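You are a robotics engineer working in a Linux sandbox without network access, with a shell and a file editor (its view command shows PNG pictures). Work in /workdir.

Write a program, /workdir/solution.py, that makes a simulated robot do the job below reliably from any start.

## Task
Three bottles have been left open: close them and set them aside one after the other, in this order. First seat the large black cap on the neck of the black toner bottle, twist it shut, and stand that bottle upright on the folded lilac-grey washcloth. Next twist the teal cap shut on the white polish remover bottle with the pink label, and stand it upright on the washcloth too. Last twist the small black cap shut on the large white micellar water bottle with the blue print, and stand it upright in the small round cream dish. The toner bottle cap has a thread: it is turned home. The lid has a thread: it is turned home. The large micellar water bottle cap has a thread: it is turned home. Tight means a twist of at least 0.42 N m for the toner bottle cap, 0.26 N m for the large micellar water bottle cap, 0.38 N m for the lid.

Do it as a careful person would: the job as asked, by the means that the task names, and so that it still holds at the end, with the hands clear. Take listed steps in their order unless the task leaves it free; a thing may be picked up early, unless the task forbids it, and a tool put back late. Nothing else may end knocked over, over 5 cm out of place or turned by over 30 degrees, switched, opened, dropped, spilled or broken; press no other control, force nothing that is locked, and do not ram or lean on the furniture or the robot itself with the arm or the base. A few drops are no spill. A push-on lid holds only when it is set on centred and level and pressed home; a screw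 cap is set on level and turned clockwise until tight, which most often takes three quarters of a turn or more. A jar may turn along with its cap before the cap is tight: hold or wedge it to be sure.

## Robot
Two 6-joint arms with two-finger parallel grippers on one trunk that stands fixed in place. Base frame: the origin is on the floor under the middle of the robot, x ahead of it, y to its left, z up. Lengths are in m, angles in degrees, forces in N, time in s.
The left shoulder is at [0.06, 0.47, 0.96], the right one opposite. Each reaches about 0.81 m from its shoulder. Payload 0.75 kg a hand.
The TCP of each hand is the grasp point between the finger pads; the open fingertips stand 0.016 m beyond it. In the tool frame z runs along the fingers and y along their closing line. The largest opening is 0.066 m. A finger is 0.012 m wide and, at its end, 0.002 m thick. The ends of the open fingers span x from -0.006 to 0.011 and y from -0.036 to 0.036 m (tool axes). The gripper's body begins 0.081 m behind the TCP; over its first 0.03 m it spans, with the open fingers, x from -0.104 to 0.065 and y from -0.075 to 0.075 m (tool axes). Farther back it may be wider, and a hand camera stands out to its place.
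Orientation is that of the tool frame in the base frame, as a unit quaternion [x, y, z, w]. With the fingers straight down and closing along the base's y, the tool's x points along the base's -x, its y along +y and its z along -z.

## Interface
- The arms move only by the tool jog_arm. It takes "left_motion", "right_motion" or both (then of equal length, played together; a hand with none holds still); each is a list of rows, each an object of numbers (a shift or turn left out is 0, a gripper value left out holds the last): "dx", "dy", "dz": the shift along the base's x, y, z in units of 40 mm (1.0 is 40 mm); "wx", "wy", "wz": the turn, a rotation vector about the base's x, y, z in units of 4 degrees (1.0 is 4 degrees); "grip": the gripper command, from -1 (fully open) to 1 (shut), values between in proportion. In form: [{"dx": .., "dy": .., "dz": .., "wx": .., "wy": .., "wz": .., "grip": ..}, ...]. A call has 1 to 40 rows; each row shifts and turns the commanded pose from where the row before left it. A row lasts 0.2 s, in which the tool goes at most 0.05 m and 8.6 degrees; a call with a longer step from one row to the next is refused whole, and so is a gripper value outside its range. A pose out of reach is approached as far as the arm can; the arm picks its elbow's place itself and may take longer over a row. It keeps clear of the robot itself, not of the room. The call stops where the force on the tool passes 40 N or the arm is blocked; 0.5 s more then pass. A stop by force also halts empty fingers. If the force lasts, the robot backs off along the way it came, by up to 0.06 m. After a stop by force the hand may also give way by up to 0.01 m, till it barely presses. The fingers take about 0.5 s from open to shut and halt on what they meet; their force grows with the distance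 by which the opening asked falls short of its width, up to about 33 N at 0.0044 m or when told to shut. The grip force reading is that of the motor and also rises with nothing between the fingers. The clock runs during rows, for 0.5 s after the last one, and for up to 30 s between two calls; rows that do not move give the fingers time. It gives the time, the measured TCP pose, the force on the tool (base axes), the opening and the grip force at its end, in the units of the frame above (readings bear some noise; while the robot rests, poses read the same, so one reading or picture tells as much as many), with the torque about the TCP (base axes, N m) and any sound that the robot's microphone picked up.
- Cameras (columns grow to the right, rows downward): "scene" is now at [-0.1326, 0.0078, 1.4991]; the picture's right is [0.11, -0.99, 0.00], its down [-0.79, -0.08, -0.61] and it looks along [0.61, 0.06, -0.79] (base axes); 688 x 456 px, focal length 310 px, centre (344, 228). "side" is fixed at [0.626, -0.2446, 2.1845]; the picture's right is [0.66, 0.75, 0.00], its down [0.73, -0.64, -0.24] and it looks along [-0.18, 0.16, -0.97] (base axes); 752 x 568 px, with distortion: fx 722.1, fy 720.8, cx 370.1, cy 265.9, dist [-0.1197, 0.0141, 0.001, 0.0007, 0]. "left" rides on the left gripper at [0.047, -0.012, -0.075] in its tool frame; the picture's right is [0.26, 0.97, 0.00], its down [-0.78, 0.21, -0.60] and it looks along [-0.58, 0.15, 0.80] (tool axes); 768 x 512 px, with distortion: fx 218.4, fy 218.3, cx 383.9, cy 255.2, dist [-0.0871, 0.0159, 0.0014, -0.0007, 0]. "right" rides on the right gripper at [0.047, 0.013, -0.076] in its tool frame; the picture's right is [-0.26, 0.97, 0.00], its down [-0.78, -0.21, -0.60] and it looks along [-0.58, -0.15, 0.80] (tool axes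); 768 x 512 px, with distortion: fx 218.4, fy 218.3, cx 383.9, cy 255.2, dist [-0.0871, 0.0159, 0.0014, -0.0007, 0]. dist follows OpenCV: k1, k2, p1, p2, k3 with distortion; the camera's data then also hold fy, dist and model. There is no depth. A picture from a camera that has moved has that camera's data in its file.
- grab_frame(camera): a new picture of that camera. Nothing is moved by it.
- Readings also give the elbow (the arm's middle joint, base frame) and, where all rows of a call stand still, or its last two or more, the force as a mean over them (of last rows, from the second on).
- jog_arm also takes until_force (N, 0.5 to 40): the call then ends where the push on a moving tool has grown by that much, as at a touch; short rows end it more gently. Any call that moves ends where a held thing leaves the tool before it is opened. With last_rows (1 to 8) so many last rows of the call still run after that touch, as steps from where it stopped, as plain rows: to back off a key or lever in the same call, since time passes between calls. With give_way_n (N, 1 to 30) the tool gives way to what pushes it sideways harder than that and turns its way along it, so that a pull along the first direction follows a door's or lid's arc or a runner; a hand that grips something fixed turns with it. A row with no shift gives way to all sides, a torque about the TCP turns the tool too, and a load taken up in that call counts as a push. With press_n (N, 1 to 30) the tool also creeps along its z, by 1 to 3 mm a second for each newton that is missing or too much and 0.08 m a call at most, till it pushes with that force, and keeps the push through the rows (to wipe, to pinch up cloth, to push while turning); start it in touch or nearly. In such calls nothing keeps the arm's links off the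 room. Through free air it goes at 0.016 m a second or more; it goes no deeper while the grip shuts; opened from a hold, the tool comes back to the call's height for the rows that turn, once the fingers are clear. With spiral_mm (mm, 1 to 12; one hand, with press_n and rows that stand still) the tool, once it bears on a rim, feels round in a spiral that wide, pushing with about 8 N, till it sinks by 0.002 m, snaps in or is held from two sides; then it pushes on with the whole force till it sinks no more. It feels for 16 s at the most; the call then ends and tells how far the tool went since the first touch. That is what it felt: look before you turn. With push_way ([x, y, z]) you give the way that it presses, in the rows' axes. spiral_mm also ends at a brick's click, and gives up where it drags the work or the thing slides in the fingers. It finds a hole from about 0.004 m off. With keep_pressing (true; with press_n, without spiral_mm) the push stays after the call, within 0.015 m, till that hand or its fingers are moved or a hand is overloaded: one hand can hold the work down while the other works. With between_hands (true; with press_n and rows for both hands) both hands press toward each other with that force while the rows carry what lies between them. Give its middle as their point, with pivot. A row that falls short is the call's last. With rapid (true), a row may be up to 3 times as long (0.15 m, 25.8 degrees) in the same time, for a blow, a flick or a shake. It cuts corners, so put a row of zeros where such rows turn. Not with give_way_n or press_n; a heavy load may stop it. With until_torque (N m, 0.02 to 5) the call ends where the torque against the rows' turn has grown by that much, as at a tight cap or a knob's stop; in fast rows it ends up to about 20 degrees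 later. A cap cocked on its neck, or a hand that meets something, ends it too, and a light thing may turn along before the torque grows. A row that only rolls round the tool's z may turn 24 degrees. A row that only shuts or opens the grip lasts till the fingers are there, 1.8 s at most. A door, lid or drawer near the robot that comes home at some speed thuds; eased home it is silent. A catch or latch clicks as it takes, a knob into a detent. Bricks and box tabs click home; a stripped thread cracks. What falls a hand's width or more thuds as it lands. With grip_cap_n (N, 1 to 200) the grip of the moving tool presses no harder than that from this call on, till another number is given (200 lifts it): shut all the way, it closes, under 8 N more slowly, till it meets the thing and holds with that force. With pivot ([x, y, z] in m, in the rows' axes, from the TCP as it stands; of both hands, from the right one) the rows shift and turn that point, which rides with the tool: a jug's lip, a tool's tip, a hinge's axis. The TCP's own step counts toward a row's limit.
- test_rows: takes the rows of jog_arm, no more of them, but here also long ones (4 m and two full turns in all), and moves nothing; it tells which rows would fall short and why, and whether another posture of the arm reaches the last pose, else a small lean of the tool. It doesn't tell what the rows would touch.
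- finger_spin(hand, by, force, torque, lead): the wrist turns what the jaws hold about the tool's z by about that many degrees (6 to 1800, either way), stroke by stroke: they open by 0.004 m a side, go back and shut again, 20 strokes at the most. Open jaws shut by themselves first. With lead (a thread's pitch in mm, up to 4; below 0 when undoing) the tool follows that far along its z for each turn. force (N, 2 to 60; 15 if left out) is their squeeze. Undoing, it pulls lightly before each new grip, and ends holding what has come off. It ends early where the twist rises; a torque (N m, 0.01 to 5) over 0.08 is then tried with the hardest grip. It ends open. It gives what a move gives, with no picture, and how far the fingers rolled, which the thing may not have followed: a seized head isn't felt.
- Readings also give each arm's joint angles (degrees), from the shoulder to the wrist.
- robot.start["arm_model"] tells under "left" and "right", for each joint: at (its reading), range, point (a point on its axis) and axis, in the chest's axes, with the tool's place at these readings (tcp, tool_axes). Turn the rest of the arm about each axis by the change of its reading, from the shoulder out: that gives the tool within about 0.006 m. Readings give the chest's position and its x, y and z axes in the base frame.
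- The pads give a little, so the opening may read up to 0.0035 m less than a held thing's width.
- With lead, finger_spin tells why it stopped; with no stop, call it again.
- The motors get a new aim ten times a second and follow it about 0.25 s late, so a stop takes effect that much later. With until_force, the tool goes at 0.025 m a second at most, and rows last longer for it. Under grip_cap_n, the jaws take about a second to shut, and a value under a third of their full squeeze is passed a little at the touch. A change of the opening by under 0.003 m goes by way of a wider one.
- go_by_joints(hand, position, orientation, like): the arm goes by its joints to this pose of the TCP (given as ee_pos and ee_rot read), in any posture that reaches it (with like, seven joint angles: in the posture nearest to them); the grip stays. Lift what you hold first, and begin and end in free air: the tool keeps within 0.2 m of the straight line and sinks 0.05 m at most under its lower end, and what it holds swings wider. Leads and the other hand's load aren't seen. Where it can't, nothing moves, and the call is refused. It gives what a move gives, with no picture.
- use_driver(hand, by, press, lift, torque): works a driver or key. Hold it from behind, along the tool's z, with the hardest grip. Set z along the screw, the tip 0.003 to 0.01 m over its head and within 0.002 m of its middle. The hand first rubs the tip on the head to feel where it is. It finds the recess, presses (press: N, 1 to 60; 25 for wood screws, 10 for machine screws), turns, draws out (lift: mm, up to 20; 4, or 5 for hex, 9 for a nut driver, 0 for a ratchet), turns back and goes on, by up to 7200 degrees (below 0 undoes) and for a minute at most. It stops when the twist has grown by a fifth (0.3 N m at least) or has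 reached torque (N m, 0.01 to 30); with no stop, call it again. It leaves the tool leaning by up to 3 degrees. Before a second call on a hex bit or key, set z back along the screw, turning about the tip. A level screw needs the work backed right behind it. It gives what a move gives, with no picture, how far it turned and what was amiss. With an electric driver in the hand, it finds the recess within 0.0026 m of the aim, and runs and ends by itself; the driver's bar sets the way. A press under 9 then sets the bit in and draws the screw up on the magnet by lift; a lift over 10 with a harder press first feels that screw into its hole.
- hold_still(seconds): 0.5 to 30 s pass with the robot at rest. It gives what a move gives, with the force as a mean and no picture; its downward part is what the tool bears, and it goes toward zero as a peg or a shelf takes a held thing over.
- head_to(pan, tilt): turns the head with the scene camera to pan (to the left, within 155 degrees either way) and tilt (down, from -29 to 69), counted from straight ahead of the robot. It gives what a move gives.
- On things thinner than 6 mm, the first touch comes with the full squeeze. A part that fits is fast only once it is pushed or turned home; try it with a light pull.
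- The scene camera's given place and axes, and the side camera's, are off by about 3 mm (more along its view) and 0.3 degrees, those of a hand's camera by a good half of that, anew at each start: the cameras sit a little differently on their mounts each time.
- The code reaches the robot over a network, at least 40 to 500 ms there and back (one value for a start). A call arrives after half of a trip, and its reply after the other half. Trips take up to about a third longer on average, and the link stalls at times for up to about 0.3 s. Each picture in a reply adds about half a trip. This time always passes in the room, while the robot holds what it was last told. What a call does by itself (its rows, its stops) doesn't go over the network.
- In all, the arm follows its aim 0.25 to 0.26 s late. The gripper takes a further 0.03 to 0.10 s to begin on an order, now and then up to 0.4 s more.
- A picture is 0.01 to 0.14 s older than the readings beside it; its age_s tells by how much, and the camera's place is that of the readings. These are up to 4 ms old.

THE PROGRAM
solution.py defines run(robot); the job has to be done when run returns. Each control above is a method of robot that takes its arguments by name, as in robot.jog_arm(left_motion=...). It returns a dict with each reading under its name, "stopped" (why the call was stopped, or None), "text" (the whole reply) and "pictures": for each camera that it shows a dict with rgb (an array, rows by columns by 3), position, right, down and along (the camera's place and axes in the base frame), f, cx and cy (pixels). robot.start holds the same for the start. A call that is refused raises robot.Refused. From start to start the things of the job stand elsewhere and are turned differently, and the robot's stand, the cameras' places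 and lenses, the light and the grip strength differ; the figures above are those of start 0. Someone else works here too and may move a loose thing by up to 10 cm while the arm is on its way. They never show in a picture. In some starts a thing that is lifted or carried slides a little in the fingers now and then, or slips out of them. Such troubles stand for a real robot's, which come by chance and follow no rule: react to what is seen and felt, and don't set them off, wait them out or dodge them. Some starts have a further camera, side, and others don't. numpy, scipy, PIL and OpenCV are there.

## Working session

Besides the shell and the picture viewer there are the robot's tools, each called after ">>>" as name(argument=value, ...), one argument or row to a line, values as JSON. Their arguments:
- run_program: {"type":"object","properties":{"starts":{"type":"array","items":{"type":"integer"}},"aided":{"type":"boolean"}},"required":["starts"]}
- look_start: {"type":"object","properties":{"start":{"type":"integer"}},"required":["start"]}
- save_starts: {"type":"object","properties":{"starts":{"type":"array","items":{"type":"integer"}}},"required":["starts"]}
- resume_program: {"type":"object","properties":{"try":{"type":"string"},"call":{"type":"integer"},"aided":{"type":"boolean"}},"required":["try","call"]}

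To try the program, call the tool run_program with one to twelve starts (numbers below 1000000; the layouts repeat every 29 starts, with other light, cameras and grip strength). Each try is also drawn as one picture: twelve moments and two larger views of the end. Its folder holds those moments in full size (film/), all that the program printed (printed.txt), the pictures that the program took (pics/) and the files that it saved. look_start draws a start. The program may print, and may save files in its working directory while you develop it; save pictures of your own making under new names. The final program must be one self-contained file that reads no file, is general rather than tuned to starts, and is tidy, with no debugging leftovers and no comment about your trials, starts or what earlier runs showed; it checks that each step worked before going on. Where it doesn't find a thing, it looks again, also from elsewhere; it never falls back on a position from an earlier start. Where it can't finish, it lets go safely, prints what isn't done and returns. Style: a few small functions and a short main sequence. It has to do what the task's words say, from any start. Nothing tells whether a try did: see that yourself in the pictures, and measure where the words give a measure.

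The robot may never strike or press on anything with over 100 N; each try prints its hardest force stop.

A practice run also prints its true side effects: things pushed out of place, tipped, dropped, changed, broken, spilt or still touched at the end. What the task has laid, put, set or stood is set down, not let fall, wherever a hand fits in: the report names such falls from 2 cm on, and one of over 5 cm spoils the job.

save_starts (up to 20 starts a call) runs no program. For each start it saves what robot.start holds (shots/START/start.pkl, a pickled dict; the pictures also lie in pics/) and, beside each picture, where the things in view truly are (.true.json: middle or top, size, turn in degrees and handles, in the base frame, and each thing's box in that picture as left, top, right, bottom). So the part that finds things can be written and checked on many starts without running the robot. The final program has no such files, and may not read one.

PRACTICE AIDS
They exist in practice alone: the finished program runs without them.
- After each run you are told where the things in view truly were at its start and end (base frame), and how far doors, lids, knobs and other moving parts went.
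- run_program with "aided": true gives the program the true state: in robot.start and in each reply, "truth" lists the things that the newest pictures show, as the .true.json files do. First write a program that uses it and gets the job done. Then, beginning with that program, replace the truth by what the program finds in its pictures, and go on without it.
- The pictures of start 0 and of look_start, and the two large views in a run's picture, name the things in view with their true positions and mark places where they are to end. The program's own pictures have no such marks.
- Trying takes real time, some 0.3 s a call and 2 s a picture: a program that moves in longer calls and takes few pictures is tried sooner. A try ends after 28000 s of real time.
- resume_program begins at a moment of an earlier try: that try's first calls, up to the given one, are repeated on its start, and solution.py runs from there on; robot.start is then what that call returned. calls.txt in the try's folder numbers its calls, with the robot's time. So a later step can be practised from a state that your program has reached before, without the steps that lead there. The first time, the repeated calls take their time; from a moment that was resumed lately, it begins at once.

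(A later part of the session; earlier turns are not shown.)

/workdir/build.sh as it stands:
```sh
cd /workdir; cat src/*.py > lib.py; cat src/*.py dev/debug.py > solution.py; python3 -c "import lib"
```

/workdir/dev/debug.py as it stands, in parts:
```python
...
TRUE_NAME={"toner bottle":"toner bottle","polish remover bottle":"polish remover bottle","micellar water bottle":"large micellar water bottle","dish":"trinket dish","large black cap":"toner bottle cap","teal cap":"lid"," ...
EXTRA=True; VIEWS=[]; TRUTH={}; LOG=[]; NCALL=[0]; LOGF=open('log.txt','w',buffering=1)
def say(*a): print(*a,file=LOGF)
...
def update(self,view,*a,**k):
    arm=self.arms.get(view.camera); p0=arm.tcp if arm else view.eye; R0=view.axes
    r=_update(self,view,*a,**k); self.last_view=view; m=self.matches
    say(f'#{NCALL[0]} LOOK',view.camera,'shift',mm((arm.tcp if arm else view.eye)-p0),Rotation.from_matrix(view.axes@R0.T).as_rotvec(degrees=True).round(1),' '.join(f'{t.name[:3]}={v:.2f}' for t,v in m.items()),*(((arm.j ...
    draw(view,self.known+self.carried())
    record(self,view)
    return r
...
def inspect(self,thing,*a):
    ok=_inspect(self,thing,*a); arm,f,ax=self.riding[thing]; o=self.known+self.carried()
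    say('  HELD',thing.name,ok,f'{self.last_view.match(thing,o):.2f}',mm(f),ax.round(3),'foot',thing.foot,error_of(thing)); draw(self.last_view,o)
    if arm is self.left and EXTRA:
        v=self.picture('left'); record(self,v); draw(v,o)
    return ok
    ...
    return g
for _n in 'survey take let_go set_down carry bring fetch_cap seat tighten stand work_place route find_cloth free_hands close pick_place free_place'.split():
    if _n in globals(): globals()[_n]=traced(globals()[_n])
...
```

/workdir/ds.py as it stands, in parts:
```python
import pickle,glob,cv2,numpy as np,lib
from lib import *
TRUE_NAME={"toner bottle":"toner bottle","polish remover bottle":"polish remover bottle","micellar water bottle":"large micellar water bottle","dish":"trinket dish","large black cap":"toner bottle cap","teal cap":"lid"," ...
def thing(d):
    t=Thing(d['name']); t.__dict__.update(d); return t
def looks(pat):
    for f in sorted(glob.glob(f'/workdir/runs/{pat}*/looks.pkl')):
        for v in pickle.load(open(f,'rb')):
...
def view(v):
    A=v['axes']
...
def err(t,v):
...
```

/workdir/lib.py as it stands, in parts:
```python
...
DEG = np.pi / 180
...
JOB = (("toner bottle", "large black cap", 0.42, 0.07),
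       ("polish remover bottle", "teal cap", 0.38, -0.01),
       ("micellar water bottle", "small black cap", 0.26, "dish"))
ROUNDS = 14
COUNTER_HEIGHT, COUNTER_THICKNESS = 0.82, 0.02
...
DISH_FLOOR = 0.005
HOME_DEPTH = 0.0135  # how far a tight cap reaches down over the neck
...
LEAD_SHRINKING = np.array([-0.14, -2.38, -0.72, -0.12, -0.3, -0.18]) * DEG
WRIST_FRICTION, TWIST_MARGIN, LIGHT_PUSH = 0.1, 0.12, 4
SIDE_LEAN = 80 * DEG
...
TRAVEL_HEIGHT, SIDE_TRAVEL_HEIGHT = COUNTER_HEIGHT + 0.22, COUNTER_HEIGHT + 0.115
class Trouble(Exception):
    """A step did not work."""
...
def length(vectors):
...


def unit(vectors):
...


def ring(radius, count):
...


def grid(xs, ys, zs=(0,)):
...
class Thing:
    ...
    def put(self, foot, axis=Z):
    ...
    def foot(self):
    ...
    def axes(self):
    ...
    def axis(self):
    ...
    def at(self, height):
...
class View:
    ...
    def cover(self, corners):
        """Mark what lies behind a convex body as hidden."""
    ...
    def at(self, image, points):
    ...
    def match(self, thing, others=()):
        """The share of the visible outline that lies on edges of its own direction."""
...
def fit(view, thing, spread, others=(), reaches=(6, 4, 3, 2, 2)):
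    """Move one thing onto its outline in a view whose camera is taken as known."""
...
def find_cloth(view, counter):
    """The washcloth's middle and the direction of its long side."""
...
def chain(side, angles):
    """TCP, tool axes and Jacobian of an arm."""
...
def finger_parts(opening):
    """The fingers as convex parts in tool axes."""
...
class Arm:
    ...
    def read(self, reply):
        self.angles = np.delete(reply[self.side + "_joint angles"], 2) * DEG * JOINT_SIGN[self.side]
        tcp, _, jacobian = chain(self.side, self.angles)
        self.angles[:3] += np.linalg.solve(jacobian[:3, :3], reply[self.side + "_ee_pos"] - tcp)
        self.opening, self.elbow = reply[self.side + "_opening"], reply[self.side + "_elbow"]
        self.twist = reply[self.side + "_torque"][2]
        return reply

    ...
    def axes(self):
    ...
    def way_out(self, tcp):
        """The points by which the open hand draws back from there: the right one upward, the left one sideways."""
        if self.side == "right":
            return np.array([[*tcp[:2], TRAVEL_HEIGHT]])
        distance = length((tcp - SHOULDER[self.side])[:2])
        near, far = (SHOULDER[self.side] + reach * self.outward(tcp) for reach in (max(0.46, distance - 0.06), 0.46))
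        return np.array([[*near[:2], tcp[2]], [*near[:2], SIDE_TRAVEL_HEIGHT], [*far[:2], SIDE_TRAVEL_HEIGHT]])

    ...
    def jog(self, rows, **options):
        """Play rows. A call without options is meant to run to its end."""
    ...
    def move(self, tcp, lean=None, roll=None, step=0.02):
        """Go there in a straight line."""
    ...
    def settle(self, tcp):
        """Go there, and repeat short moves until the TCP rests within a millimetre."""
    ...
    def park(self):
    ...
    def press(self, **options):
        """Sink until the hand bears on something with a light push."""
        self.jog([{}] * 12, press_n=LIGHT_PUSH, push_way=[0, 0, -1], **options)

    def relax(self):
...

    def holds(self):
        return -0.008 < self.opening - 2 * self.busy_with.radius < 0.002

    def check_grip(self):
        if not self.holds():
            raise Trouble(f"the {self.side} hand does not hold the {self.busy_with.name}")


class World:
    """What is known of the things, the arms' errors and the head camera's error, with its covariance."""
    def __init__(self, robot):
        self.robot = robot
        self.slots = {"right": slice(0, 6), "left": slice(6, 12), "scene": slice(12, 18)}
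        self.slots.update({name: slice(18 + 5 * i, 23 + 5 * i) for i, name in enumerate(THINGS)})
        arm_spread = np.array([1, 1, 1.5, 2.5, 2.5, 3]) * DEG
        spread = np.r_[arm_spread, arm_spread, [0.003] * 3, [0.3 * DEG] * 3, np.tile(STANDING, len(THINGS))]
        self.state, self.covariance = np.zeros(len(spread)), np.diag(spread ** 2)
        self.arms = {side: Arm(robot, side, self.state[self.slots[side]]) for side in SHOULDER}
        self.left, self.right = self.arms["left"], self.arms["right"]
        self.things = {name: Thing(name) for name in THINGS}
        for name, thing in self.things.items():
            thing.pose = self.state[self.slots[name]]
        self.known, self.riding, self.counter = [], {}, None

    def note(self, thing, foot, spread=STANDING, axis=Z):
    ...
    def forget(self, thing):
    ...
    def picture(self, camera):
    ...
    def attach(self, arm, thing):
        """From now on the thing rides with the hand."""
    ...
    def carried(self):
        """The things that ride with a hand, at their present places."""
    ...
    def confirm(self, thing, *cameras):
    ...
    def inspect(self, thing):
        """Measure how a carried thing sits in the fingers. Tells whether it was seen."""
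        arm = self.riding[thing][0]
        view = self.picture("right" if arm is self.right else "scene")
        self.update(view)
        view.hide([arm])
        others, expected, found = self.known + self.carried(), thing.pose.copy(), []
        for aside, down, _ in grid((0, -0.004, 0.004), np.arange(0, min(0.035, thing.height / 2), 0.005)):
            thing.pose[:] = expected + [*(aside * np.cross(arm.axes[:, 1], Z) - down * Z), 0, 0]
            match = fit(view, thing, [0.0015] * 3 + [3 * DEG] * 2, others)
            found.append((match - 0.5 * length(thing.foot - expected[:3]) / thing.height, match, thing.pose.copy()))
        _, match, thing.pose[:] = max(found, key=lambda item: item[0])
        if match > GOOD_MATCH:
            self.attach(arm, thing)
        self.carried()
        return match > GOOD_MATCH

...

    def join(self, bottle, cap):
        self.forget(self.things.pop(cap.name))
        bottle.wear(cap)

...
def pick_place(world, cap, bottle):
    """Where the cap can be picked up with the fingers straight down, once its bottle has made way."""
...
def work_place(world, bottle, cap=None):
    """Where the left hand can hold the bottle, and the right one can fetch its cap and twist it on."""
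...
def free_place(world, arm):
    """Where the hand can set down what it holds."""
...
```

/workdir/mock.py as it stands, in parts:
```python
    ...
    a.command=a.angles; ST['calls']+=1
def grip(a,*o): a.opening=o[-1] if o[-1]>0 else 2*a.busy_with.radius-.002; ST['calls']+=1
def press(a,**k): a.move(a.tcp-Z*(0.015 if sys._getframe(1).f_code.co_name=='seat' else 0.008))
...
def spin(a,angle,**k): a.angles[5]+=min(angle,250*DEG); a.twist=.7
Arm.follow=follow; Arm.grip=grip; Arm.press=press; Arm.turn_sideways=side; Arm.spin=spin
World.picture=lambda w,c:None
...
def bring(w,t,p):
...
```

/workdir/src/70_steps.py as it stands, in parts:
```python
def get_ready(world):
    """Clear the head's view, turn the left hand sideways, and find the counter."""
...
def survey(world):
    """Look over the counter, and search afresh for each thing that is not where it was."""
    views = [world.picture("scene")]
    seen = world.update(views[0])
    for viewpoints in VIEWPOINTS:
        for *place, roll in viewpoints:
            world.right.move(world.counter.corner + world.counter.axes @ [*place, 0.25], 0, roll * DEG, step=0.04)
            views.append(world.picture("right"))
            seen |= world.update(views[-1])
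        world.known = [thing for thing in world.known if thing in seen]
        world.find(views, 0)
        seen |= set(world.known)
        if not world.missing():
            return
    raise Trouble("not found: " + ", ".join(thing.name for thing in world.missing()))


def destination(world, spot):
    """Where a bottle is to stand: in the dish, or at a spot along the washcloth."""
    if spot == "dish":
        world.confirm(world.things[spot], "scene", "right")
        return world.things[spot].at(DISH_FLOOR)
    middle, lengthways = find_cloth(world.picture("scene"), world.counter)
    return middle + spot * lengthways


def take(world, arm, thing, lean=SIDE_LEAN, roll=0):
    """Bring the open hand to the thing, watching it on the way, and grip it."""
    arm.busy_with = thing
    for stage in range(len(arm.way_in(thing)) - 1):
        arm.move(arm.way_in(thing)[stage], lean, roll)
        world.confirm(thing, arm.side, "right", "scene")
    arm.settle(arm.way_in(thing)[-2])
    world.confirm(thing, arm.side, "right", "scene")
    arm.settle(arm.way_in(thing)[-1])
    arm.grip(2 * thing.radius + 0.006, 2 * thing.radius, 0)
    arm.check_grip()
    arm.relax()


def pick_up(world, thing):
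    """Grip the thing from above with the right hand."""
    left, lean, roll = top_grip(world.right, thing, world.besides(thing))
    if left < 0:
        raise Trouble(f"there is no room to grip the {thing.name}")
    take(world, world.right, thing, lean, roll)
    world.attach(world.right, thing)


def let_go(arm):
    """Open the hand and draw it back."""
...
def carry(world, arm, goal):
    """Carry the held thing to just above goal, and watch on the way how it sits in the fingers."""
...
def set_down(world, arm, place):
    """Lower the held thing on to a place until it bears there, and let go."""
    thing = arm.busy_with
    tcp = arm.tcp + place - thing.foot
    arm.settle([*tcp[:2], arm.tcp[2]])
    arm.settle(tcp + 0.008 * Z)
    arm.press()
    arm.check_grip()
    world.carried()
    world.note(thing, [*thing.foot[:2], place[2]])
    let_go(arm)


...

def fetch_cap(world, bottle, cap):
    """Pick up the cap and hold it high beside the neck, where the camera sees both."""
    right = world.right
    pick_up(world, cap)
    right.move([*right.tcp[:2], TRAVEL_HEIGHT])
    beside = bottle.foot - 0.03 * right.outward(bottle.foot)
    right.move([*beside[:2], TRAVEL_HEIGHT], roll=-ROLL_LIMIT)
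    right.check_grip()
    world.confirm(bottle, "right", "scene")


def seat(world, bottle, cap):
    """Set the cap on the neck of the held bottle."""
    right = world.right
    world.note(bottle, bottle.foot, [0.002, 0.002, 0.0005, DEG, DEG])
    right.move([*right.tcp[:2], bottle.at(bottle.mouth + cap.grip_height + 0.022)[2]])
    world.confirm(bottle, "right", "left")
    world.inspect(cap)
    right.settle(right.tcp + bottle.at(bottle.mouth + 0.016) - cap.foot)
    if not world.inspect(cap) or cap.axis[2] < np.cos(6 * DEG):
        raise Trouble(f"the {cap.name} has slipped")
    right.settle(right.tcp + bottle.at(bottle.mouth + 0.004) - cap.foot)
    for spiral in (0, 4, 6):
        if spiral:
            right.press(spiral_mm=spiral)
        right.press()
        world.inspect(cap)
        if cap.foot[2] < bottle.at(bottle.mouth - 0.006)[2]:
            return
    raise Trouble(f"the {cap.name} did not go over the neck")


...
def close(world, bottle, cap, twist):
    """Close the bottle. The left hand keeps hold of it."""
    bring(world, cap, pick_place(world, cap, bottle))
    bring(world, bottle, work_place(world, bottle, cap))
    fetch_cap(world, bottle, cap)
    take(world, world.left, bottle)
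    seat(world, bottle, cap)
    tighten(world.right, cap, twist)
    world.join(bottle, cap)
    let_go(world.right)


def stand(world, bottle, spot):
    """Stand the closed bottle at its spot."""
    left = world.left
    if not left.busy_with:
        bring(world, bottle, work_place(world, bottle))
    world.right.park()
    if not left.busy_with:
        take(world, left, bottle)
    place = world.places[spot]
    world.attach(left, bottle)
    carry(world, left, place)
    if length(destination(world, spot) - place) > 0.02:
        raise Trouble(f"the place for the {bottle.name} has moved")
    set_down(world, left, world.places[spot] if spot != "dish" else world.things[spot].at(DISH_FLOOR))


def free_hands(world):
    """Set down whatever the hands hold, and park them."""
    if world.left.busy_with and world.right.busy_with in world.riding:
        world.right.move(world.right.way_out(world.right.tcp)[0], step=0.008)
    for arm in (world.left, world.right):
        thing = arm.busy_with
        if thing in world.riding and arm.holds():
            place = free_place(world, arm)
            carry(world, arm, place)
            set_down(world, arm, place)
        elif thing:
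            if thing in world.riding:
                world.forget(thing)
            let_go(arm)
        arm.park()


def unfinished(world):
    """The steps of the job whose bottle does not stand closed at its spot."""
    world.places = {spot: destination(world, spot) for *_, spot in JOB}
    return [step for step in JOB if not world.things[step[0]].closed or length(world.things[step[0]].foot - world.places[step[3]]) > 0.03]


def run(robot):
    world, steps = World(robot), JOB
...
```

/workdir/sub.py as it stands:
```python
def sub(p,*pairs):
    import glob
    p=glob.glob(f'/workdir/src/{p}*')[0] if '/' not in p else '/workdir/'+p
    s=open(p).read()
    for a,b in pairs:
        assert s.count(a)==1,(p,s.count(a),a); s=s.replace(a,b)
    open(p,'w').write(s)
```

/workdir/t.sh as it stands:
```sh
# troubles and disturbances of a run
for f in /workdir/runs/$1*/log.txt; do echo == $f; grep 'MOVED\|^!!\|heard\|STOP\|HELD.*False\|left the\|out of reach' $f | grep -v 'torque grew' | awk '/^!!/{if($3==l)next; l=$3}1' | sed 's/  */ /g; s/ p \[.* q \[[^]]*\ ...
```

View /workdir/v.png

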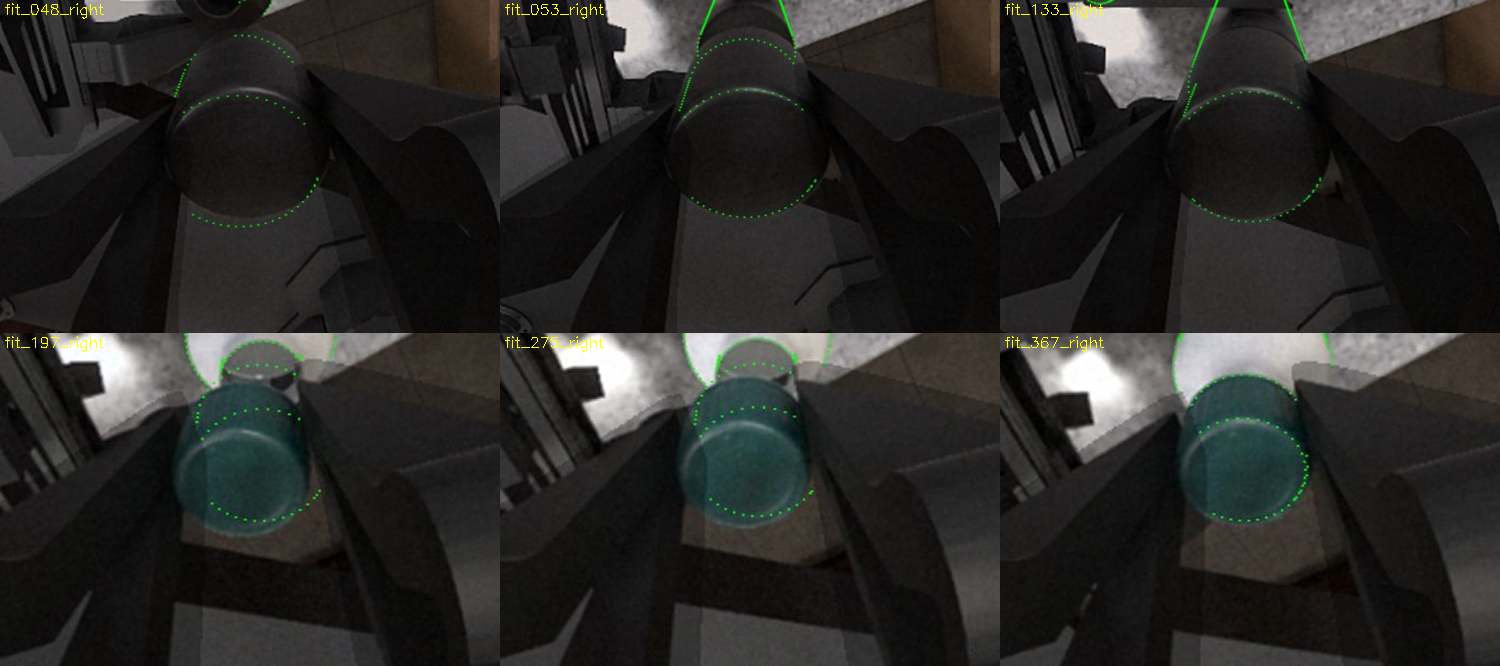

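```bash
cd /workdir && grep -h "HELD.*bottle" runs/021_start4/log.txt | cut -c1-62 | uniq | head -40 | awk '{printf "%s ",$0} NR%3==0{print ""}' | sed 's/  */ /g; s/HELD//g; s/ remover bottle//g; s/ water bottle//g'; cat > e3.py <<'EOF'
from ds import *
import sys
np.set_printoptions(precision=1,suppress=True,linewidth=200)
def variants(w,t,o,tcp,A,op):
    out={}; p0=t.pose.copy(); free=w.free.copy()
    def go(k,sp,mask,reaches=(6,4,3,2,2)):
        t.pose[:]=p0; w.free[:]=free if mask else 1
        m=fit(w,t,sp,o,reaches); out[k]=(t.pose.copy(),m)
    out['none']=(p0,w.match(t,o))
    go('old',[.0015]*3+[3*DEG]*2,1)
    go('nomask',[.0015]*3+[3*DEG]*2,0)
    go('tz',[.001,.001,.0003]+[2*DEG]*2,1)
    go('tz_nm',[.001,.001,.0003]+[2*DEG]*2,0)
    go('tz_nm1',[.001,.001,.0003]+[.7*DEG]*2,0)
    return out
R={}
for pat in sys.argv[1:]:
  held={}
  for run,v in looks(pat):
    caps=[d for d in v['carried'] if 'cap' in d['name']]
    if not caps: held={}; continue
    if v['cam']!='right': continue
    w,K,C=view(v); t=[c for c in C if 'cap' in c.name][0]; tcp,A,op=v['tcp']['right']
    if t.name not in held: held[t.name]=((t.foot-tcp)@A*[1,0,1],unit(t.axis@A*[1,0,1]))
    f,a=held[t.name]; t.put(tcp+A@f,A@a)
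    b=[k for k in K if k.name=={'lar':'toner bottle','tea':'polish remover bottle','sma':'micellar water bottle'}[t.name[:3]]]
    if not b or length((b[0].foot-t.foot)[:2])>.012 or t.foot[2]<.82+b[0].mouth: continue
    w.free[:]=1
    for part in finger_parts(op): w.cover(part@A.T+tcp)
    o=variants(w,t,K+C,tcp,A,op); s=''
    for k,(p,m) in o.items():
        t.pose[:]=p; e=(err(t,v)-err(b[0],v)*[1,1,0])*1e3@A; R.setdefault(k,[]).append(e); s+=f' {e}{m:.2f}'
    print(run[:3],run[9:],v['n'],t.name[:3],s)
for k,e in R.items(): print(k,np.mean(e,0),np.std(e,0),np.abs(e).max(0))
EOF
python3 e3.py 017 021 | sed 's/  */ /g;s/\[ /[/g'
```

```text
  toner bottle True 0.70 [ -0.4 -0.4 116.9] [-0.008 0.0  toner bottle True 0.77 [ -0.4 0. 116.9] [-0.008 0.0  toner bottle True 0.79 [ -1.7 -0.7 116.9] [-0.001 0.0 
  toner bottle True 0.77 [ -1. -0.4 117. ] [-0.004 0.0  toner bottle True 0.80 [98.2 0.4 12.7] [-0.988 -0.001  toner bottle True 0.78 [98.1 0.5 12.8] [-0.988 -0.001 
  toner bottle True 0.76 [98.1 0.7 12.7] [-0.988 -0.001  toner bottle True 0.81 [97.9 1. 12.7] [-0.988 -0.  toner bottle True 0.80 [97.9 1.3 12.6] [-0.988 -0. 
  toner bottle True 0.75 [97.8 1.6 12.4] [-0.988 0.001  toner bottle True 0.68 [97.7 1.9 12.3] [-0.988 0.001  polish True 0.75 [ 0.1 -1.4 80.4] [-0.00 
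  polish True 0.74 [ 0.2 -1.5 80.4] [-0.00  polish True 0.75 [ 0.5 -1.1 81. ] [-0.00  polish True 0.80 [ 0.5 -0.8 81.3] [-0.00 
  polish True 0.70 [79.9 0.4 9.8] [-0.98  polish True 0.80 [80.5 0.4 6. ] [-0.98  polish True 0.82 [80.4 0.5 6.1] [-0.99 
  polish True 0.74 [80.3 0.4 6.1] [-0.99  polish True 0.71 [80.3 0.4 6.2] [-0.99  polish True 0.68 [80.1 0.4 6.3] [-0.99 
  micellar True 0.75 [ 0.6 0.5 91.9] [-0.00  micellar True 0.72 [ 1.3 0.9 98.2] [-0.01  micellar True 0.71 [ 0.6 1. 98.3] [-0.00 
  micellar True 0.83 [74.7 1.4 14.3] [-0.98  micellar True 0.84 [74.7 1.6 14.2] [-0.98  micellar True 0.88 [74.6 1.8 14.1] [-0.98 
  micellar True 0.83 [74.7 1.7 14.1] [-0.98 017 2 52 lar [-0.5 -1.1 0.4]0.41 [-0.4 0. 1.2]0.83 [-0.3 0.3 0.9]0.64 [-0.7 -0.6 0.4]0.48 [-0.3 0.1 0.5]0.58 [0.2 0.1 0.4]0.59
017 2 160 tea [-1.9 -0.1 -0.9]0.19 [-0.5 -0.1 -0.4]0.86 [-0.4 -0.1 -0.5]0.74 [-0.4 -0.1 -0.9]0.86 [-0.4 -0.1 -0.9]0.71 [-0.3 -0. -0.9]0.71
017 2 164 tea [-1.3 -1.3 -0.8]0.19 [0.3 -0.8 -0.2]0.68 [0.3 -0.8 -0.1]0.71 [0.4 -0.9 -0.8]0.72 [0.4 -0.8 -0.8]0.66 [0.5 -0.8 -0.7]0.69
017 2 266 sma [-0.2 -1. 0.9]0.29 [0.9 -1.1 1.4]0.77 [0.9 -0.7 1.2]0.71 [0.8 -1.2 1. ]0.74 [0.8 -0.7 1. ]0.65 [0.8 -0.7 1. ]0.66
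017 4 89 lar [0.5 2.1 -1.1]0.34 [0.6 0. -0.7]0.73 [0.2 0.3 -0.2]0.53 [0.7 0.2 -1.1]0.58 [0.4 1.1 -1.1]0.33 [0.4 1.1 -1.2]0.33
021 2 53 lar [-1.2 -1.6 -0.1]0.31 [-0.6 -0.3 1.1]0.85 [-0.5 0. 0.9]0.65 [-1.1 -0.9 -0.1]0.52 [-1.1 -0.7 -0.1]0.46 [-0.5 -0.4 -0.1]0.41
021 2 62 lar [-0.9 -1.2 0.5]0.34 [-0.4 0. 1.7]0.82 [-0.3 0.2 1.6]0.64 [-0.7 -0.7 0.5]0.38 [-0.7 -0.5 0.5]0.38 [-0.1 -0.1 0.6]0.37
021 2 130 lar [-1.2 -1.7 -0.2]0.40 [-0.7 -1.1 1. ]0.90 [-0.7 -0.8 0.8]0.67 [-1.1 -1.5 -0.2]0.49 [-1. -1.3 -0.2]0.42 [-0.4 -1.1 -0.2]0.43
021 2 144 lar [-1.7 -0.9 1.8]0.56 [-1.5 0. 1.8]0.85 [-1.4 0.1 1.7]0.63 [-1.6 -0.2 1.8]0.75 [-1.6 -0.1 1.8]0.62 [-1.6 -0.1 1.8]0.60
021 2 210 lar [-1.1 -1.6 0.5]0.44 [-0.6 -0.9 1.5]0.86 [-0.5 -0.7 1.3]0.62 [-0.6 -1.2 0.5]0.40 [-0.9 -1.2 0.5]0.36 [-0.2 -1. 0.5]0.43
021 2 344 tea [-3.2 -1.3 -0.7]0.06 [-0.6 -0.7 0.3]0.87 [-0.6 -0.5 0.2]0.87 [-1.4 -0.9 -0.6]0.24 [-0.9 -0.5 -0.6]0.55 [-0.5 -0.3 -0.6]0.80
021 2 498 sma [-0.9 -0.3 0.5]0.72 [-0.7 -0. 0.2]0.79 [-0.7 0.2 0.1]0.80 [-0.8 -0.2 0.5]0.77 [-0.9 0.1 0.5]0.71 [-1. 0.1 0.5]0.63
021 3 78 lar [-0.8 -0.5 1.5]0.36 [-1.5 0.5 1.4]0.69 [-1.4 0.6 1.3]0.59 [-1.5 0.2 1.5]0.63 [-1.5 0.3 1.5]0.53 [-1.5 0.2 1.5]0.49
021 3 200 tea [-0.3 -1.4 1. ]0.59 [-0.6 -0.7 1. ]0.73 [-0.6 -0.6 0.9]0.64 [-0.6 -0.9 1. ]0.74 [-0.6 -0.8 1. ]0.61 [-0.6 -0.8 1. ]0.60
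021 3 319 sma [0.3 -2.3 1.1]0.50 [-0.1 -1.2 1.3]0.59 [-0.3 -0.7 1. ]0.68 [0.4 -2. 1.1]0.54 [-0.1 -1. 1.1]0.57 [-0.1 -1.1 1.1]0.51
021 4 90 lar [-0.2 1. 1. ]0.49 [0.5 0.3 0.8]0.82 [0.5 0.3 0.8]0.65 [0.1 0.6 1.1]0.66 [0.2 0.4 1.1]0.63 [0. 0.3 1. ]0.51
021 4 231 tea [1.3 0.7 -0.7]0.30 [0.4 0.1 -0.8]0.93 [0.3 0.1 -0.7]0.83 [0.5 0.1 -0.7]0.93 [0.4 0.1 -0.7]0.82 [0.4 0.1 -0.7]0.83
021 4 236 tea [0.9 0.2 -1.1]0.56 [0.3 -0.2 -1.1]0.80 [0.2 -0.2 -1.1]0.71 [0.3 -0.1 -1.1]0.79 [0.2 -0.1 -1.1]0.72 [0.3 -0.1 -1.1]0.74
021 4 360 sma [-2.8 0.2 1.2]0.53 [-1.6 -0.6 1.8]0.56 [-1.7 -0.8 1.8]0.63 [-2.1 0.2 1.2]0.42 [-1.8 -0.7 1.2]0.58 [-1.7 -0.7 1.2]0.62
021 6 49 lar [0.6 1.8 1.2]0.27 [0.2 -0.2 0.9]0.67 [-0.3 -0.2 1.3]0.62 [-0. 0.3 1.1]0.52 [-0. 0.3 1.1]0.43 [0.2 0.1 1.1]0.50
021 6 197 tea [1.8 1.6 1.2]0.26 [1. 1.6 0.9]0.16 [1.5 0.1 0.9]0.49 [1.8 1.6 1.2]0.26 [2. 0.9 1.2]0.29 [2. 0.9 1.2]0.33
021 6 275 tea [1.1 0.6 1.6]0.42 [-0.6 -0.9 0.7]0.88 [-0.6 -1. 0.7]0.79 [0.2 0.6 1.6]0.33 [-0.4 -0.5 1.6]0.54 [-0.3 -0.4 1.6]0.52
021 6 364 tea [1.7 0.8 0.2]0.28 [0.4 -0.4 -0.4]0.74 [0.4 -0.6 -0.4]0.67 [0.9 0.8 0.2]0.31 [0.5 -0.4 0.2]0.66 [0.1 -0.5 0.1]0.68
021 6 367 tea [3.3 1.5 -0.1]0.38 [1.6 0.2 -0.6]0.93 [1.5 0.3 -0.6]0.78 [2.1 1.3 -0.2]0.59 [1.8 0.6 -0.2]0.59 [1.6 0.4 -0.2]0.68
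021 6 484 sma [-0.1 1.2 1. ]0.54 [0. 0. 0.8]0.86 [-0.1 -0. 1. ]0.74 [-0.1 0.6 1. ]0.66 [-0.1 0.2 1. ]0.69 [-0.1 0.1 1. ]0.68
none [-0.3 -0.2 0.4] [1.4 1.2 0.9] [3.3 2.3 1.8]
old [-0.2 -0.3 0.6] [0.8 0.6 0.9] [1.6 1.6 1.8]
nomask [-0.2 -0.2 0.6] [0.8 0.4 0.8] [1.7 1. 1.8]
tz [-0.2 -0.2 0.4] [1. 0.9 0.9] [2.1 2. 1.8]
tz_nm [-0.2 -0.2 0.4] [0.9 0.6 0.9] [2. 1.3 1.8]
tz_nm1 [-0.1 -0.2 0.4] [0.8 0.6 0.9] [2. 1.1 1.8]
```

```bash
cd /workdir && cat > p2.py <<'EOF'
from sub import sub
sub('40',('''        self.twist = reply[self.side + "_torque"][2]
''','''        self.squeeze, self.twist = reply[self.side + "_finger_force"], reply[self.side + "_torque"][2]
'''),
('''        """Sink until the hand bears on something with a light push."""
        self.jog([{}] * 12, press_n=LIGHT_PUSH, push_way=[0, 0, -1], **options)
''','''        """Push down lightly for a moment. That leaves the command at the height of the hand."""
        self.jog([{}] * 12, press_n=LIGHT_PUSH, push_way=[0, 0, -1], **options)
        tcp, _, jacobian = chain(self.side, self.command)
        self.command = self.command + np.linalg.inv(jacobian)[:, 2] * (chain(self.side, self.angles)[0] - tcp)[2]

    def sink(self):
        """Go straight down until the hand bears on something."""
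        self.move(self.tcp - 0.002 * Z)
        height = np.inf
        while height - self.tcp[2] > 0.025:
            height = self.tcp[2]
            self.press()
'''),
('''    def holds(self):
        return -0.008 < self.opening - 2 * self.busy_with.radius < 0.002

    def check_grip(self):
        if not self.holds():
            raise Trouble(f"the {self.side} hand does not hold the {self.busy_with.name}")
''','''    def check_grip(self):
        if self.squeeze < FIRM_GRIP:
            self.grip(0)
        if self.squeeze < FIRM_GRIP or not -0.007 < self.opening - 2 * self.busy_with.radius < 0.002:
            raise Trouble(f"the {self.side} hand has no firm hold of the {self.busy_with.name}")
'''),
('''np.array([[*near[:2], tcp[2]], [*near[:2], SIDE_TRAVEL_HEIGHT], [*far[:2], SIDE_TRAVEL_HEIGHT]])''','''np.array([[*near[:2], tcp[2] + 0.01], [*near[:2], SIDE_TRAVEL_HEIGHT], [*far[:2], SIDE_TRAVEL_HEIGHT]])'''))
sub('10',('WRIST_FRICTION, TWIST_MARGIN, LIGHT_PUSH = 0.1, 0.12, 4','WRIST_FRICTION, TWIST_MARGIN, LIGHT_PUSH, FIRM_GRIP = 0.1, 0.12, 4, 15'))
sub('50',('''        for aside, down, _ in grid((0, -0.004, 0.004), np.arange(0, min(0.035, thing.height / 2), 0.005)):
            thing.pose[:] = expected + [*(aside * np.cross(arm.axes[:, 1], Z) - down * Z), 0, 0]
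''','''        for shift in np.r_[grid([0], [0], -np.arange(0, 0.45 * thing.height, 0.005)), ring(0.002, 4)]:
            thing.pose[:] = expected + [*shift, 0, 0]
'''),
('''        self.known, self.riding, self.counter = [], {}, None
''','''        self.known, self.riding, self.counter, self.cloth = [], {}, None, None
'''),
('''    def join(self''','''    def destination(self, spot):
        """Where a bottle is to stand: in the dish, or at a spot along the washcloth."""
        middle, lengthways = self.cloth
        return self.things[spot].at(DISH_FLOOR) if spot == "dish" else middle + spot * lengthways

    def join(self'''))
s=open('src/70_steps.py').read()
s=s[:s.index('def destination(')]+s[s.index('def take('):]
s=s[:s.index('def stand(')]+'''def stand(world, bottle, spot):
    """Stand the closed bottle, which the left hand holds, at its spot."""
    place = world.destination(spot)
    world.attach(world.left, bottle)
    carry(world, world.left, place)
    if spot == "dish":
        world.confirm(world.things[spot], "scene", "right")
    else:
        world.cloth = find_cloth(world.picture("scene"), world.counter)
    if length(world.destination(spot) - place) > 0.02:
        raise Trouble(f"the place for the {bottle.name} has moved")
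    set_down(world, world.left, world.destination(spot))


def work_on(world, bottle, cap, twist, spot):
    """Close one bottle, if it is still open, and set it aside."""
    bottle, cap = world.things[bottle], world.things.get(cap)
    if cap:
        bring(world, cap, pick_place(world, cap, bottle))
    bring(world, bottle, work_place(world, bottle, cap))
    if cap:
        close(world, bottle, cap, twist)
    world.right.park()
    if not cap:
        take(world, world.left, bottle)
    stand(world, bottle, spot)


def put_away(world, arm):
    """Set down on the counter what the hand carries. If that is gone, or stands already, just let go."""
    thing = arm.busy_with
    if thing in world.riding and arm.opening > 0.01 and arm.squeeze > FIRM_GRIP:
        world.inspect(thing)
        if thing.foot[2] > COUNTER_HEIGHT + 0.003:
            place = free_place(world, arm)
            if length((place - thing.foot)[:2]) > 0.01:
                carry(world, arm, place)
            return set_down(world, arm, place)
    if thing in world.riding:
        world.forget(thing)
    let_go(arm)


def free_hands(world):
    """Empty the hands and park them."""
    if world.left.busy_with and world.right.busy_with in world.riding:
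        world.right.move(world.right.way_out(world.right.tcp)[0], step=0.008)
    for arm in (world.left, world.right):
        if arm.busy_with:
            put_away(world, arm)
        arm.park()


def is_done(world, bottle, cap, twist, spot):
    return cap not in world.things and length(world.things[bottle].foot - world.destination(spot)) < 0.03


def run(robot):
    world, steps = World(robot), JOB
    for rounds_left in range(ROUNDS, -1, -1):
        try:
            if not world.counter:
                get_ready(world)
            free_hands(world)
            survey(world)
            steps = [step for step in JOB if not is_done(world, *step)]
            if not steps or rounds_left < 2:
                world.right.park()
                break
            work_on(world, *steps[0])
        except (Trouble, robot.Refused) as trouble:
            print("Trouble:", trouble)
    for bottle, cap, *_ in steps:
        print(f"Not done: the {bottle} is", "not closed" if cap in world.things else "closed, but was not seen at its place")
'''
open('src/70_steps.py','w').write(s)
sub('70',('''    seen = world.update(views[0])
''','''    seen, world.cloth = world.update(views[0]), find_cloth(views[0], world.counter)
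'''),
('''    take(world, world.right, thing, lean, roll)
''','''    take(world, world.right, thing, lean, roll)
    across = world.right.axes[:, 1]
    thing.pose[:3] += across * (across @ (world.right.tcp - thing.at(thing.grip_height)))
'''),
('''Grip the thing from above with the right hand."""''','''Grip the thing from above with the right hand, whose fingers centre it."""'''),
('''    tcp = arm.tcp + place - thing.foot
    arm.settle([*tcp[:2], arm.tcp[2]])
    arm.settle(tcp + 0.008 * Z)
    arm.press()
    arm.check_grip()
    world.carried()
''','''    arm.settle(arm.tcp + (place - thing.foot) * [1, 1, 0])
    arm.sink()
    world.carried()
    if thing.foot[2] > place[2] + 0.008 and world.inspect(thing) and thing.foot[2] > place[2] + 0.008:
        raise Trouble(f"the {thing.name} does not reach the ground")
'''),
('''    bring(world, cap, pick_place(world, cap, bottle))
    bring(world, bottle, work_place(world, bottle, cap))
    fetch_cap''','''    fetch_cap'''),
('''    right.settle(right.tcp + bottle.at(bottle.mouth + 0.004) - cap.foot)
    for spiral in (0, 4, 6):
        if spiral:
            right.press(spiral_mm=spiral)
        right.press()
        world.inspect(cap)
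        if cap.foot[2] < bottle.at(bottle.mouth - 0.006)[2]:
            return
    raise Trouble(f"the {cap.name} did not go over the neck")
''','''    right.settle(right.tcp + bottle.at(bottle.mouth + 0.006) - cap.foot)
    right.sink()
    for spiral in (4, 6, None):
        world.inspect(cap)
        depth = (bottle.at(bottle.mouth) - cap.foot)[2]
        if depth > 0.006 or not spiral:
            break
        right.press(spiral_mm=spiral)
        right.press()
    if not 0.006 < depth < HOME_DEPTH + 0.003:
        raise Trouble(f"the {cap.name} has missed the thread")
'''))
sub('dev/debug.py',("free_hands close","free_hands put_away close"))
sub('mock.py',("Arm.follow=follow;","Arm.sink=lambda a:a.move(a.tcp-Z*(0.017 if sys._getframe(1).f_code.co_name=='seat' else a.busy_with.foot[2]-sys._getframe(1).f_locals['place'][2]))\nArm.follow=follow;"),("-.002; ST","-.002; a.squeeze=33; ST"))
EOF
python3 p2.py && sh build.sh && python3 mock.py 3 3
```

```text
Traceback (most recent call last):
  File "/workdir/p2.py", line 172, in <module>
    sub('mock.py',("Arm.follow=follow;","Arm.sink=lambda a:a.move(a.tcp-Z*(0.017 if sys._getframe(1).f_code.co_name=='seat' else a.busy_with.foot[2]-sys._getframe(1).f_locals['place'][2]))\nArm.follow=follow;"),("-.002; ST","-.002; a.squeeze=33; ST"))
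    ~~~^^^^^^^^^^^^^^^^^^^^^^^^^^^^^^^^^^^^^^^^^^^^^^^^^^^^^^^^^^^^^^^^^^^^^^^^^^^^^^^^^^^^^^^^^^^^^^^^^^^^^^^^^^^^^^^^^^^^^^^^^^^^^^^^^^^^^^^^^^^^^^^^^^^^^^^^^^^^^^^^^^^^^^^^^^^^^^^^^^^^^^^^^^^^^^^^^^^^^^^^^^^^^^^^^^^^^^^^^^^^^^^^^^^^^^^^^^^^^^^^^^^^
  File "/workdir/sub.py", line 3, in sub
    p=glob.glob(f'/workdir/src/{p}*')[0] if '/' not in p else '/workdir/'+p
      ~~~~~~~~~~~~~~~~~~~~~~~~~~~~~~~^^^
IndexError: list index out of range
```

```bash
cd /workdir && (echo "from sub import sub"; tail -1 p2.py | sed "s/'mock.py'/'.\/mock.py'/") > p3.py && python3 p3.py && sh build.sh && grep -c put_away src/70_steps.py && python3 mock.py 3 3
```

```text
2
3 14s (0.001, 'right', 'pol', '<lambda>') ton>18(L0) r^40 l^40!0 pol>93(L0) r^40 l^40!11 mic>189(L0) r^40 l^60
```

```bash
cd /workdir && sed -i 's/EXTRA=True/EXTRA=False/' dev/debug.py && sh build.sh
```

```text
(no output)
```

>>> run_program(
  starts=[4,5,7],
  aided=true,
)

```text
start 4: the program ran to its end; ended at 809 s after 434 calls; force stops 0; side effects: nail remover tipped; spilled 39 ml or g; something was spilt; picture: runs/022_start4/film.png
truly, at the start (base frame, m): toner bottle middle [0.317, -0.163, 0.898], turned 54.0 degrees; washcloth middle [0.554, 0.141, 0.825], its own corners [[0.618, 0.286, 0.823], [0.403, 0.107, 0.823], [0.405, 0.1, 0.829], [0.62, 0.28, 0.829]], 53% lying open; polish remover bottle middle [0.461, -0.198, 0.886], turned 0.0 degrees; large micellar water bottle middle [0.501, -0.285, 0.887], turned -134.0 degrees; trinket dish middle [0.388, -0.001, 0.837], turned 81.0 degrees; lid middle [0.311, -0.071, 0.829], turned -135.0 degrees; toner bottle cap middle [0.269, -0.113, 0.84], turned -135.0 degrees; large micellar water bottle cap middle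 [0.361, -0.106, 0.829], turned -135.0 degrees; door knob middle [0.534, -0.626, 0.977], turned to -0.0 degrees (shut 0.0, open 50.0)
truly, at the end (base frame, m): toner bottle middle [0.61, 0.184, 0.906], turned 86.0 degrees; washcloth middle [0.554, 0.141, 0.825], its own corners [[0.618, 0.286, 0.823], [0.403, 0.107, 0.821], [0.405, 0.101, 0.828], [0.62, 0.28, 0.829]], 53% lying open; polish remover bottle middle [0.334, -0.118, 0.844], turned 30.0 degrees; large micellar water bottle middle [0.501, -0.285, 0.887], turned -134.0 degrees; trinket dish middle [0.388, -0.001, 0.837], turned 81.0 degrees; large micellar water bottle cap middle [0.368, -0.102, 0.829], turned -124.0 degrees; lid middle [0.443, -0.107, 0.829], turned -55.0 degrees; toner bottle cap middle [0.61, 0.184, 0.99], turned 125.0 degrees; fitness watch middle [0.657, 0.835, 0.829], turned -75.0 degrees
truly, parts that move: door knob turns from 0 (shut) to 50 (open) degrees: -0 at the start, -0 to -0 on the way, -0 at the end; cold tap turns from 0 (shut) to 120 (open) degrees: 0 at the start, 0 to 0 on the way, 0 at the end; hot tap turns from 0 (shut) to 120 (open) degrees: 0 at the start, 0 to 0 on the way, 0 at the end; floss box lid turns from 0 (shut) to 110 (open) degrees: -0 at the start, -0 to -0 on the way, -0 at the end; bronzer compact lid turns from 0 (shut) to 110 (open) degrees: -0 at the start, -0 to -0 on the way, -0 at the end
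Trouble: the toner bottle does not reach the ground
Trouble: the polish remover bottle does not reach the ground
Trouble: the teal cap did not screw home
Trouble: the teal cap does not reach the ground
Trouble: the teal cap does not reach the ground
Trouble: not found: polish remover bottle
Trouble: not found: polish remover bottle
Trouble: not found: polish remover bottle
Trouble: not found: polish remover bottle
Trouble: not found: polish remover bottle
Trouble: not found: polish remover bottle
Trouble: not found: polish remover bottle
Trouble: not found: polish remover bottle
Trouble: not found: polish remover bottle
Not done: the polish remover bottle is not closed
Not done: the micellar water bottle is not closed

start 5: the program ran to its end; ended at 689 s after 352 calls; force stops 0; side effects: none; picture: runs/022_start5/film.png
truly, at the start (base frame, m): toner bottle middle [0.389, -0.182, 0.898], turned 46.0 degrees; washcloth middle [0.625, 0.141, 0.825], its own corners [[0.689, 0.287, 0.823], [0.474, 0.107, 0.823], [0.476, 0.101, 0.829], [0.691, 0.28, 0.829]], 53% lying open; polish remover bottle middle [0.505, -0.137, 0.886], turned 150.0 degrees; large micellar water bottle middle [0.491, -0.286, 0.887], turned 157.0 degrees; trinket dish middle [0.469, -0.018, 0.837], turned -7.0 degrees; toner bottle cap middle [0.339, -0.113, 0.84], turned -135.0 degrees; lid middle [0.382, -0.071, 0.829], turned -135.0 degrees; large micellar water bottle cap middle [0.431, -0.106, 0.829], turned -135.0 degrees
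truly, at the end (base frame, m): toner bottle middle [0.682, 0.185, 0.906], turned 81.0 degrees; washcloth middle [0.625, 0.141, 0.825], its own corners [[0.689, 0.287, 0.823], [0.474, 0.107, 0.823], [0.476, 0.101, 0.829], [0.691, 0.28, 0.829]], 53% lying open; polish remover bottle middle [0.62, 0.133, 0.895], turned -177.0 degrees; large micellar water bottle middle [0.469, -0.021, 0.892], turned -173.0 degrees; trinket dish middle [0.469, -0.018, 0.837], turned -7.0 degrees; toner bottle cap middle [0.682, 0.186, 0.99], turned 125.0 degrees; lid middle [0.621, 0.133, 0.956], turned 32.0 degrees; large micellar water bottle cap middle [0.469, -0.021, 0.954], turned 117.0 degrees
truly, parts that move: cold tap turns from 0 (shut) to 120 (open) degrees: 0 at the start, 0 to 0 on the way, 0 at the end; hot tap turns from 0 (shut) to 120 (open) degrees: 0 at the start, 0 to 0 on the way, 0 at the end; floss box lid turns from 0 (shut) to 110 (open) degrees: -0 at the start, -0 to -0 on the way, -0 at the end; bronzer compact lid turns from 0 (shut) to 110 (open) degrees: -0 at the start, -0 to -0 on the way, -0 at the end; door knob turns from 0 (shut) to 50 (open) degrees: -0 at the start, -0 to -0 on the way, -0 at the end; latch bolt slides from 0 (shut) to 13 (open) mm: -0 at the start, -0 to -0 on the way, -0 at the end
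Trouble: the right hand has no firm hold of the micellar water bottle

start 7: the program ran to its end; ended at 1008 s after 501 calls; force stops 0; side effects: micellar tipped; picture: runs/022_start7/film.png
truly, at the start (base frame, m): toner bottle middle [0.317, -0.17, 0.898], turned -88.0 degrees; washcloth middle [0.554, 0.141, 0.825], its own corners [[0.618, 0.286, 0.823], [0.403, 0.107, 0.823], [0.405, 0.1, 0.829], [0.62, 0.28, 0.829]], 53% lying open; polish remover bottle middle [0.448, -0.25, 0.886], turned 40.0 degrees; large micellar water bottle middle [0.473, -0.334, 0.887], turned -110.0 degrees; trinket dish middle [0.415, -0.047, 0.837], turned -61.0 degrees; door knob middle [0.534, -0.626, 0.977], turned to -0.0 degrees (shut 0.0, open 50.0); large micellar water bottle cap middle [0.361, -0.106, 0.829], turned -135.0 degrees; toner bottle cap middle [0.269, -0.113, 0.84], turned -135.0 degrees; room door middle [0.309, -0.852, 1.029], turned to 0.0 degrees (shut 0.0, open 92.0); lid middle [0.311, -0.071, 0.829], turned -135.0 degrees
truly, at the end (base frame, m): toner bottle middle [0.613, 0.186, 0.906], turned -47.0 degrees; washcloth middle [0.554, 0.141, 0.825], its own corners [[0.618, 0.286, 0.823], [0.404, 0.106, 0.823], [0.406, 0.1, 0.829], [0.62, 0.28, 0.829]], 53% lying open; polish remover bottle middle [0.557, 0.131, 0.895], turned 56.0 degrees; large micellar water bottle middle [0.4, 0.061, 0.847], turned -134.0 degrees; trinket dish middle [0.415, -0.047, 0.837], turned -61.0 degrees; large micellar water bottle cap middle [0.355, 0.104, 0.846], turned 45.0 degrees; lid middle [0.556, 0.131, 0.956], turned -118.0 degrees; toner bottle cap middle [0.613, 0.186, 0.99], turned 135.0 degrees; fitness watch middle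 [0.657, 0.835, 0.829], turned -75.0 degrees
truly, parts that move: door knob turns from 0 (shut) to 50 (open) degrees: -0 at the start, -0 to -0 on the way, -0 at the end; room door turns from 0 (shut) to 92 (open) degrees: 0 at the start, 0 to 0 on the way, 0 at the end; cold tap turns from 0 (shut) to 120 (open) degrees: 0 at the start, 0 to 0 on the way, 0 at the end; hot tap turns from 0 (shut) to 120 (open) degrees: 0 at the start, 0 to 0 on the way, 0 at the end; floss box lid turns from 0 (shut) to 110 (open) degrees: -0 at the start, -0 to -0 on the way, -0 at the end; bronzer compact lid turns from 0 (shut) to 110 (open) degrees: -0 at the start, -0 to -0 on the way, -0 at the end; latch bolt slides from 0 (shut) to 13 (open) mm: -0 at the start, -0 to -0 on the way, -0 at the end
Trouble: the polish remover bottle does not reach the ground
Trouble: the micellar water bottle does not reach the ground
Trouble: not found: micellar water bottle
Trouble: not found: micellar water bottle
Trouble: not found: micellar water bottle
Trouble: not found: micellar water bottle
Trouble: not found: micellar water bottle
Trouble: not found: micellar water bottle
Trouble: not found: micellar water bottle
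Trouble: not found: micellar water bottle
Trouble: not found: micellar water bottle
Trouble: not found: micellar water bottle
Trouble: not found: micellar water bottle
Not done: the micellar water bottle is closed, but was not seen at its place
```

```bash
cd /workdir; sh t.sh 022
```

```text
== /workdir/runs/022_start4/log.txt
!! set_down #40 the toner bottle does not reach the ground
!! set_down #175 the polish remover bottle does not reach the ground
!! tighten #253 the teal cap did not screw home
!! set_down #279 the teal cap does not reach the ground
!! set_down #288 the teal cap does not reach the ground
!! survey #314 not found: polish remover bottle
!! survey #329 not found: polish remover bottle
!! survey #344 not found: polish remover bottle
!! survey #359 not found: polish remover bottle
!! survey #374 not found: polish remover bottle
!! survey #389 not found: polish remover bottle
!! survey #404 not found: polish remover bottle
!! survey #419 not found: polish remover bottle
!! survey #434 not found: polish remover bottle
== /workdir/runs/022_start5/log.txt
#167 337s R12 press_n=4 push_way=[0, 0, -1] spiral_mm=4 the right tool went since the first touch: [0.0035, 0.0004, -0.0118] stopped in row 12 (right hand): it sank and b
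!! carry #226 the right hand has no firm hold of the micellar water bottle
== /workdir/runs/022_start7/log.txt
!! set_down #122 the polish remover bottle does not reach the ground
#184 334s R12 press_n=4 push_way=[0, 0, -1] spiral_mm=4 the right tool went since the first touch: [-0.0025, -0.0025, -0.0108] stopped in row 12 (right hand): it sank and
#297 541s R12 press_n=4 push_way=[0, 0, -1] spiral_mm=4 the right tool went since the first touch: [-0.0001, 0.0004, -0.0101] stopped in row 12 (right hand): it sank and 
!! set_down #318 the micellar water bottle does not reach the ground
#335 MOVED large micellar water bottle cap [0.365, 0.102, 0.895] (#334) [0.358, 0.107, 0.847] 90
!! survey #351 not found: micellar water bottle
!! survey #366 not found: micellar water bottle
!! survey #381 not found: micellar water bottle
!! survey #396 not found: micellar water bottle
!! survey #411 not found: micellar water bottle
!! survey #426 not found: micellar water bottle
!! survey #441 not found: micellar water bottle
!! survey #456 not found: micellar water bottle
!! survey #471 not found: micellar water bottle
!! survey #486 not found: micellar water bottle
!! survey #501 not found: micellar water bottle
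```

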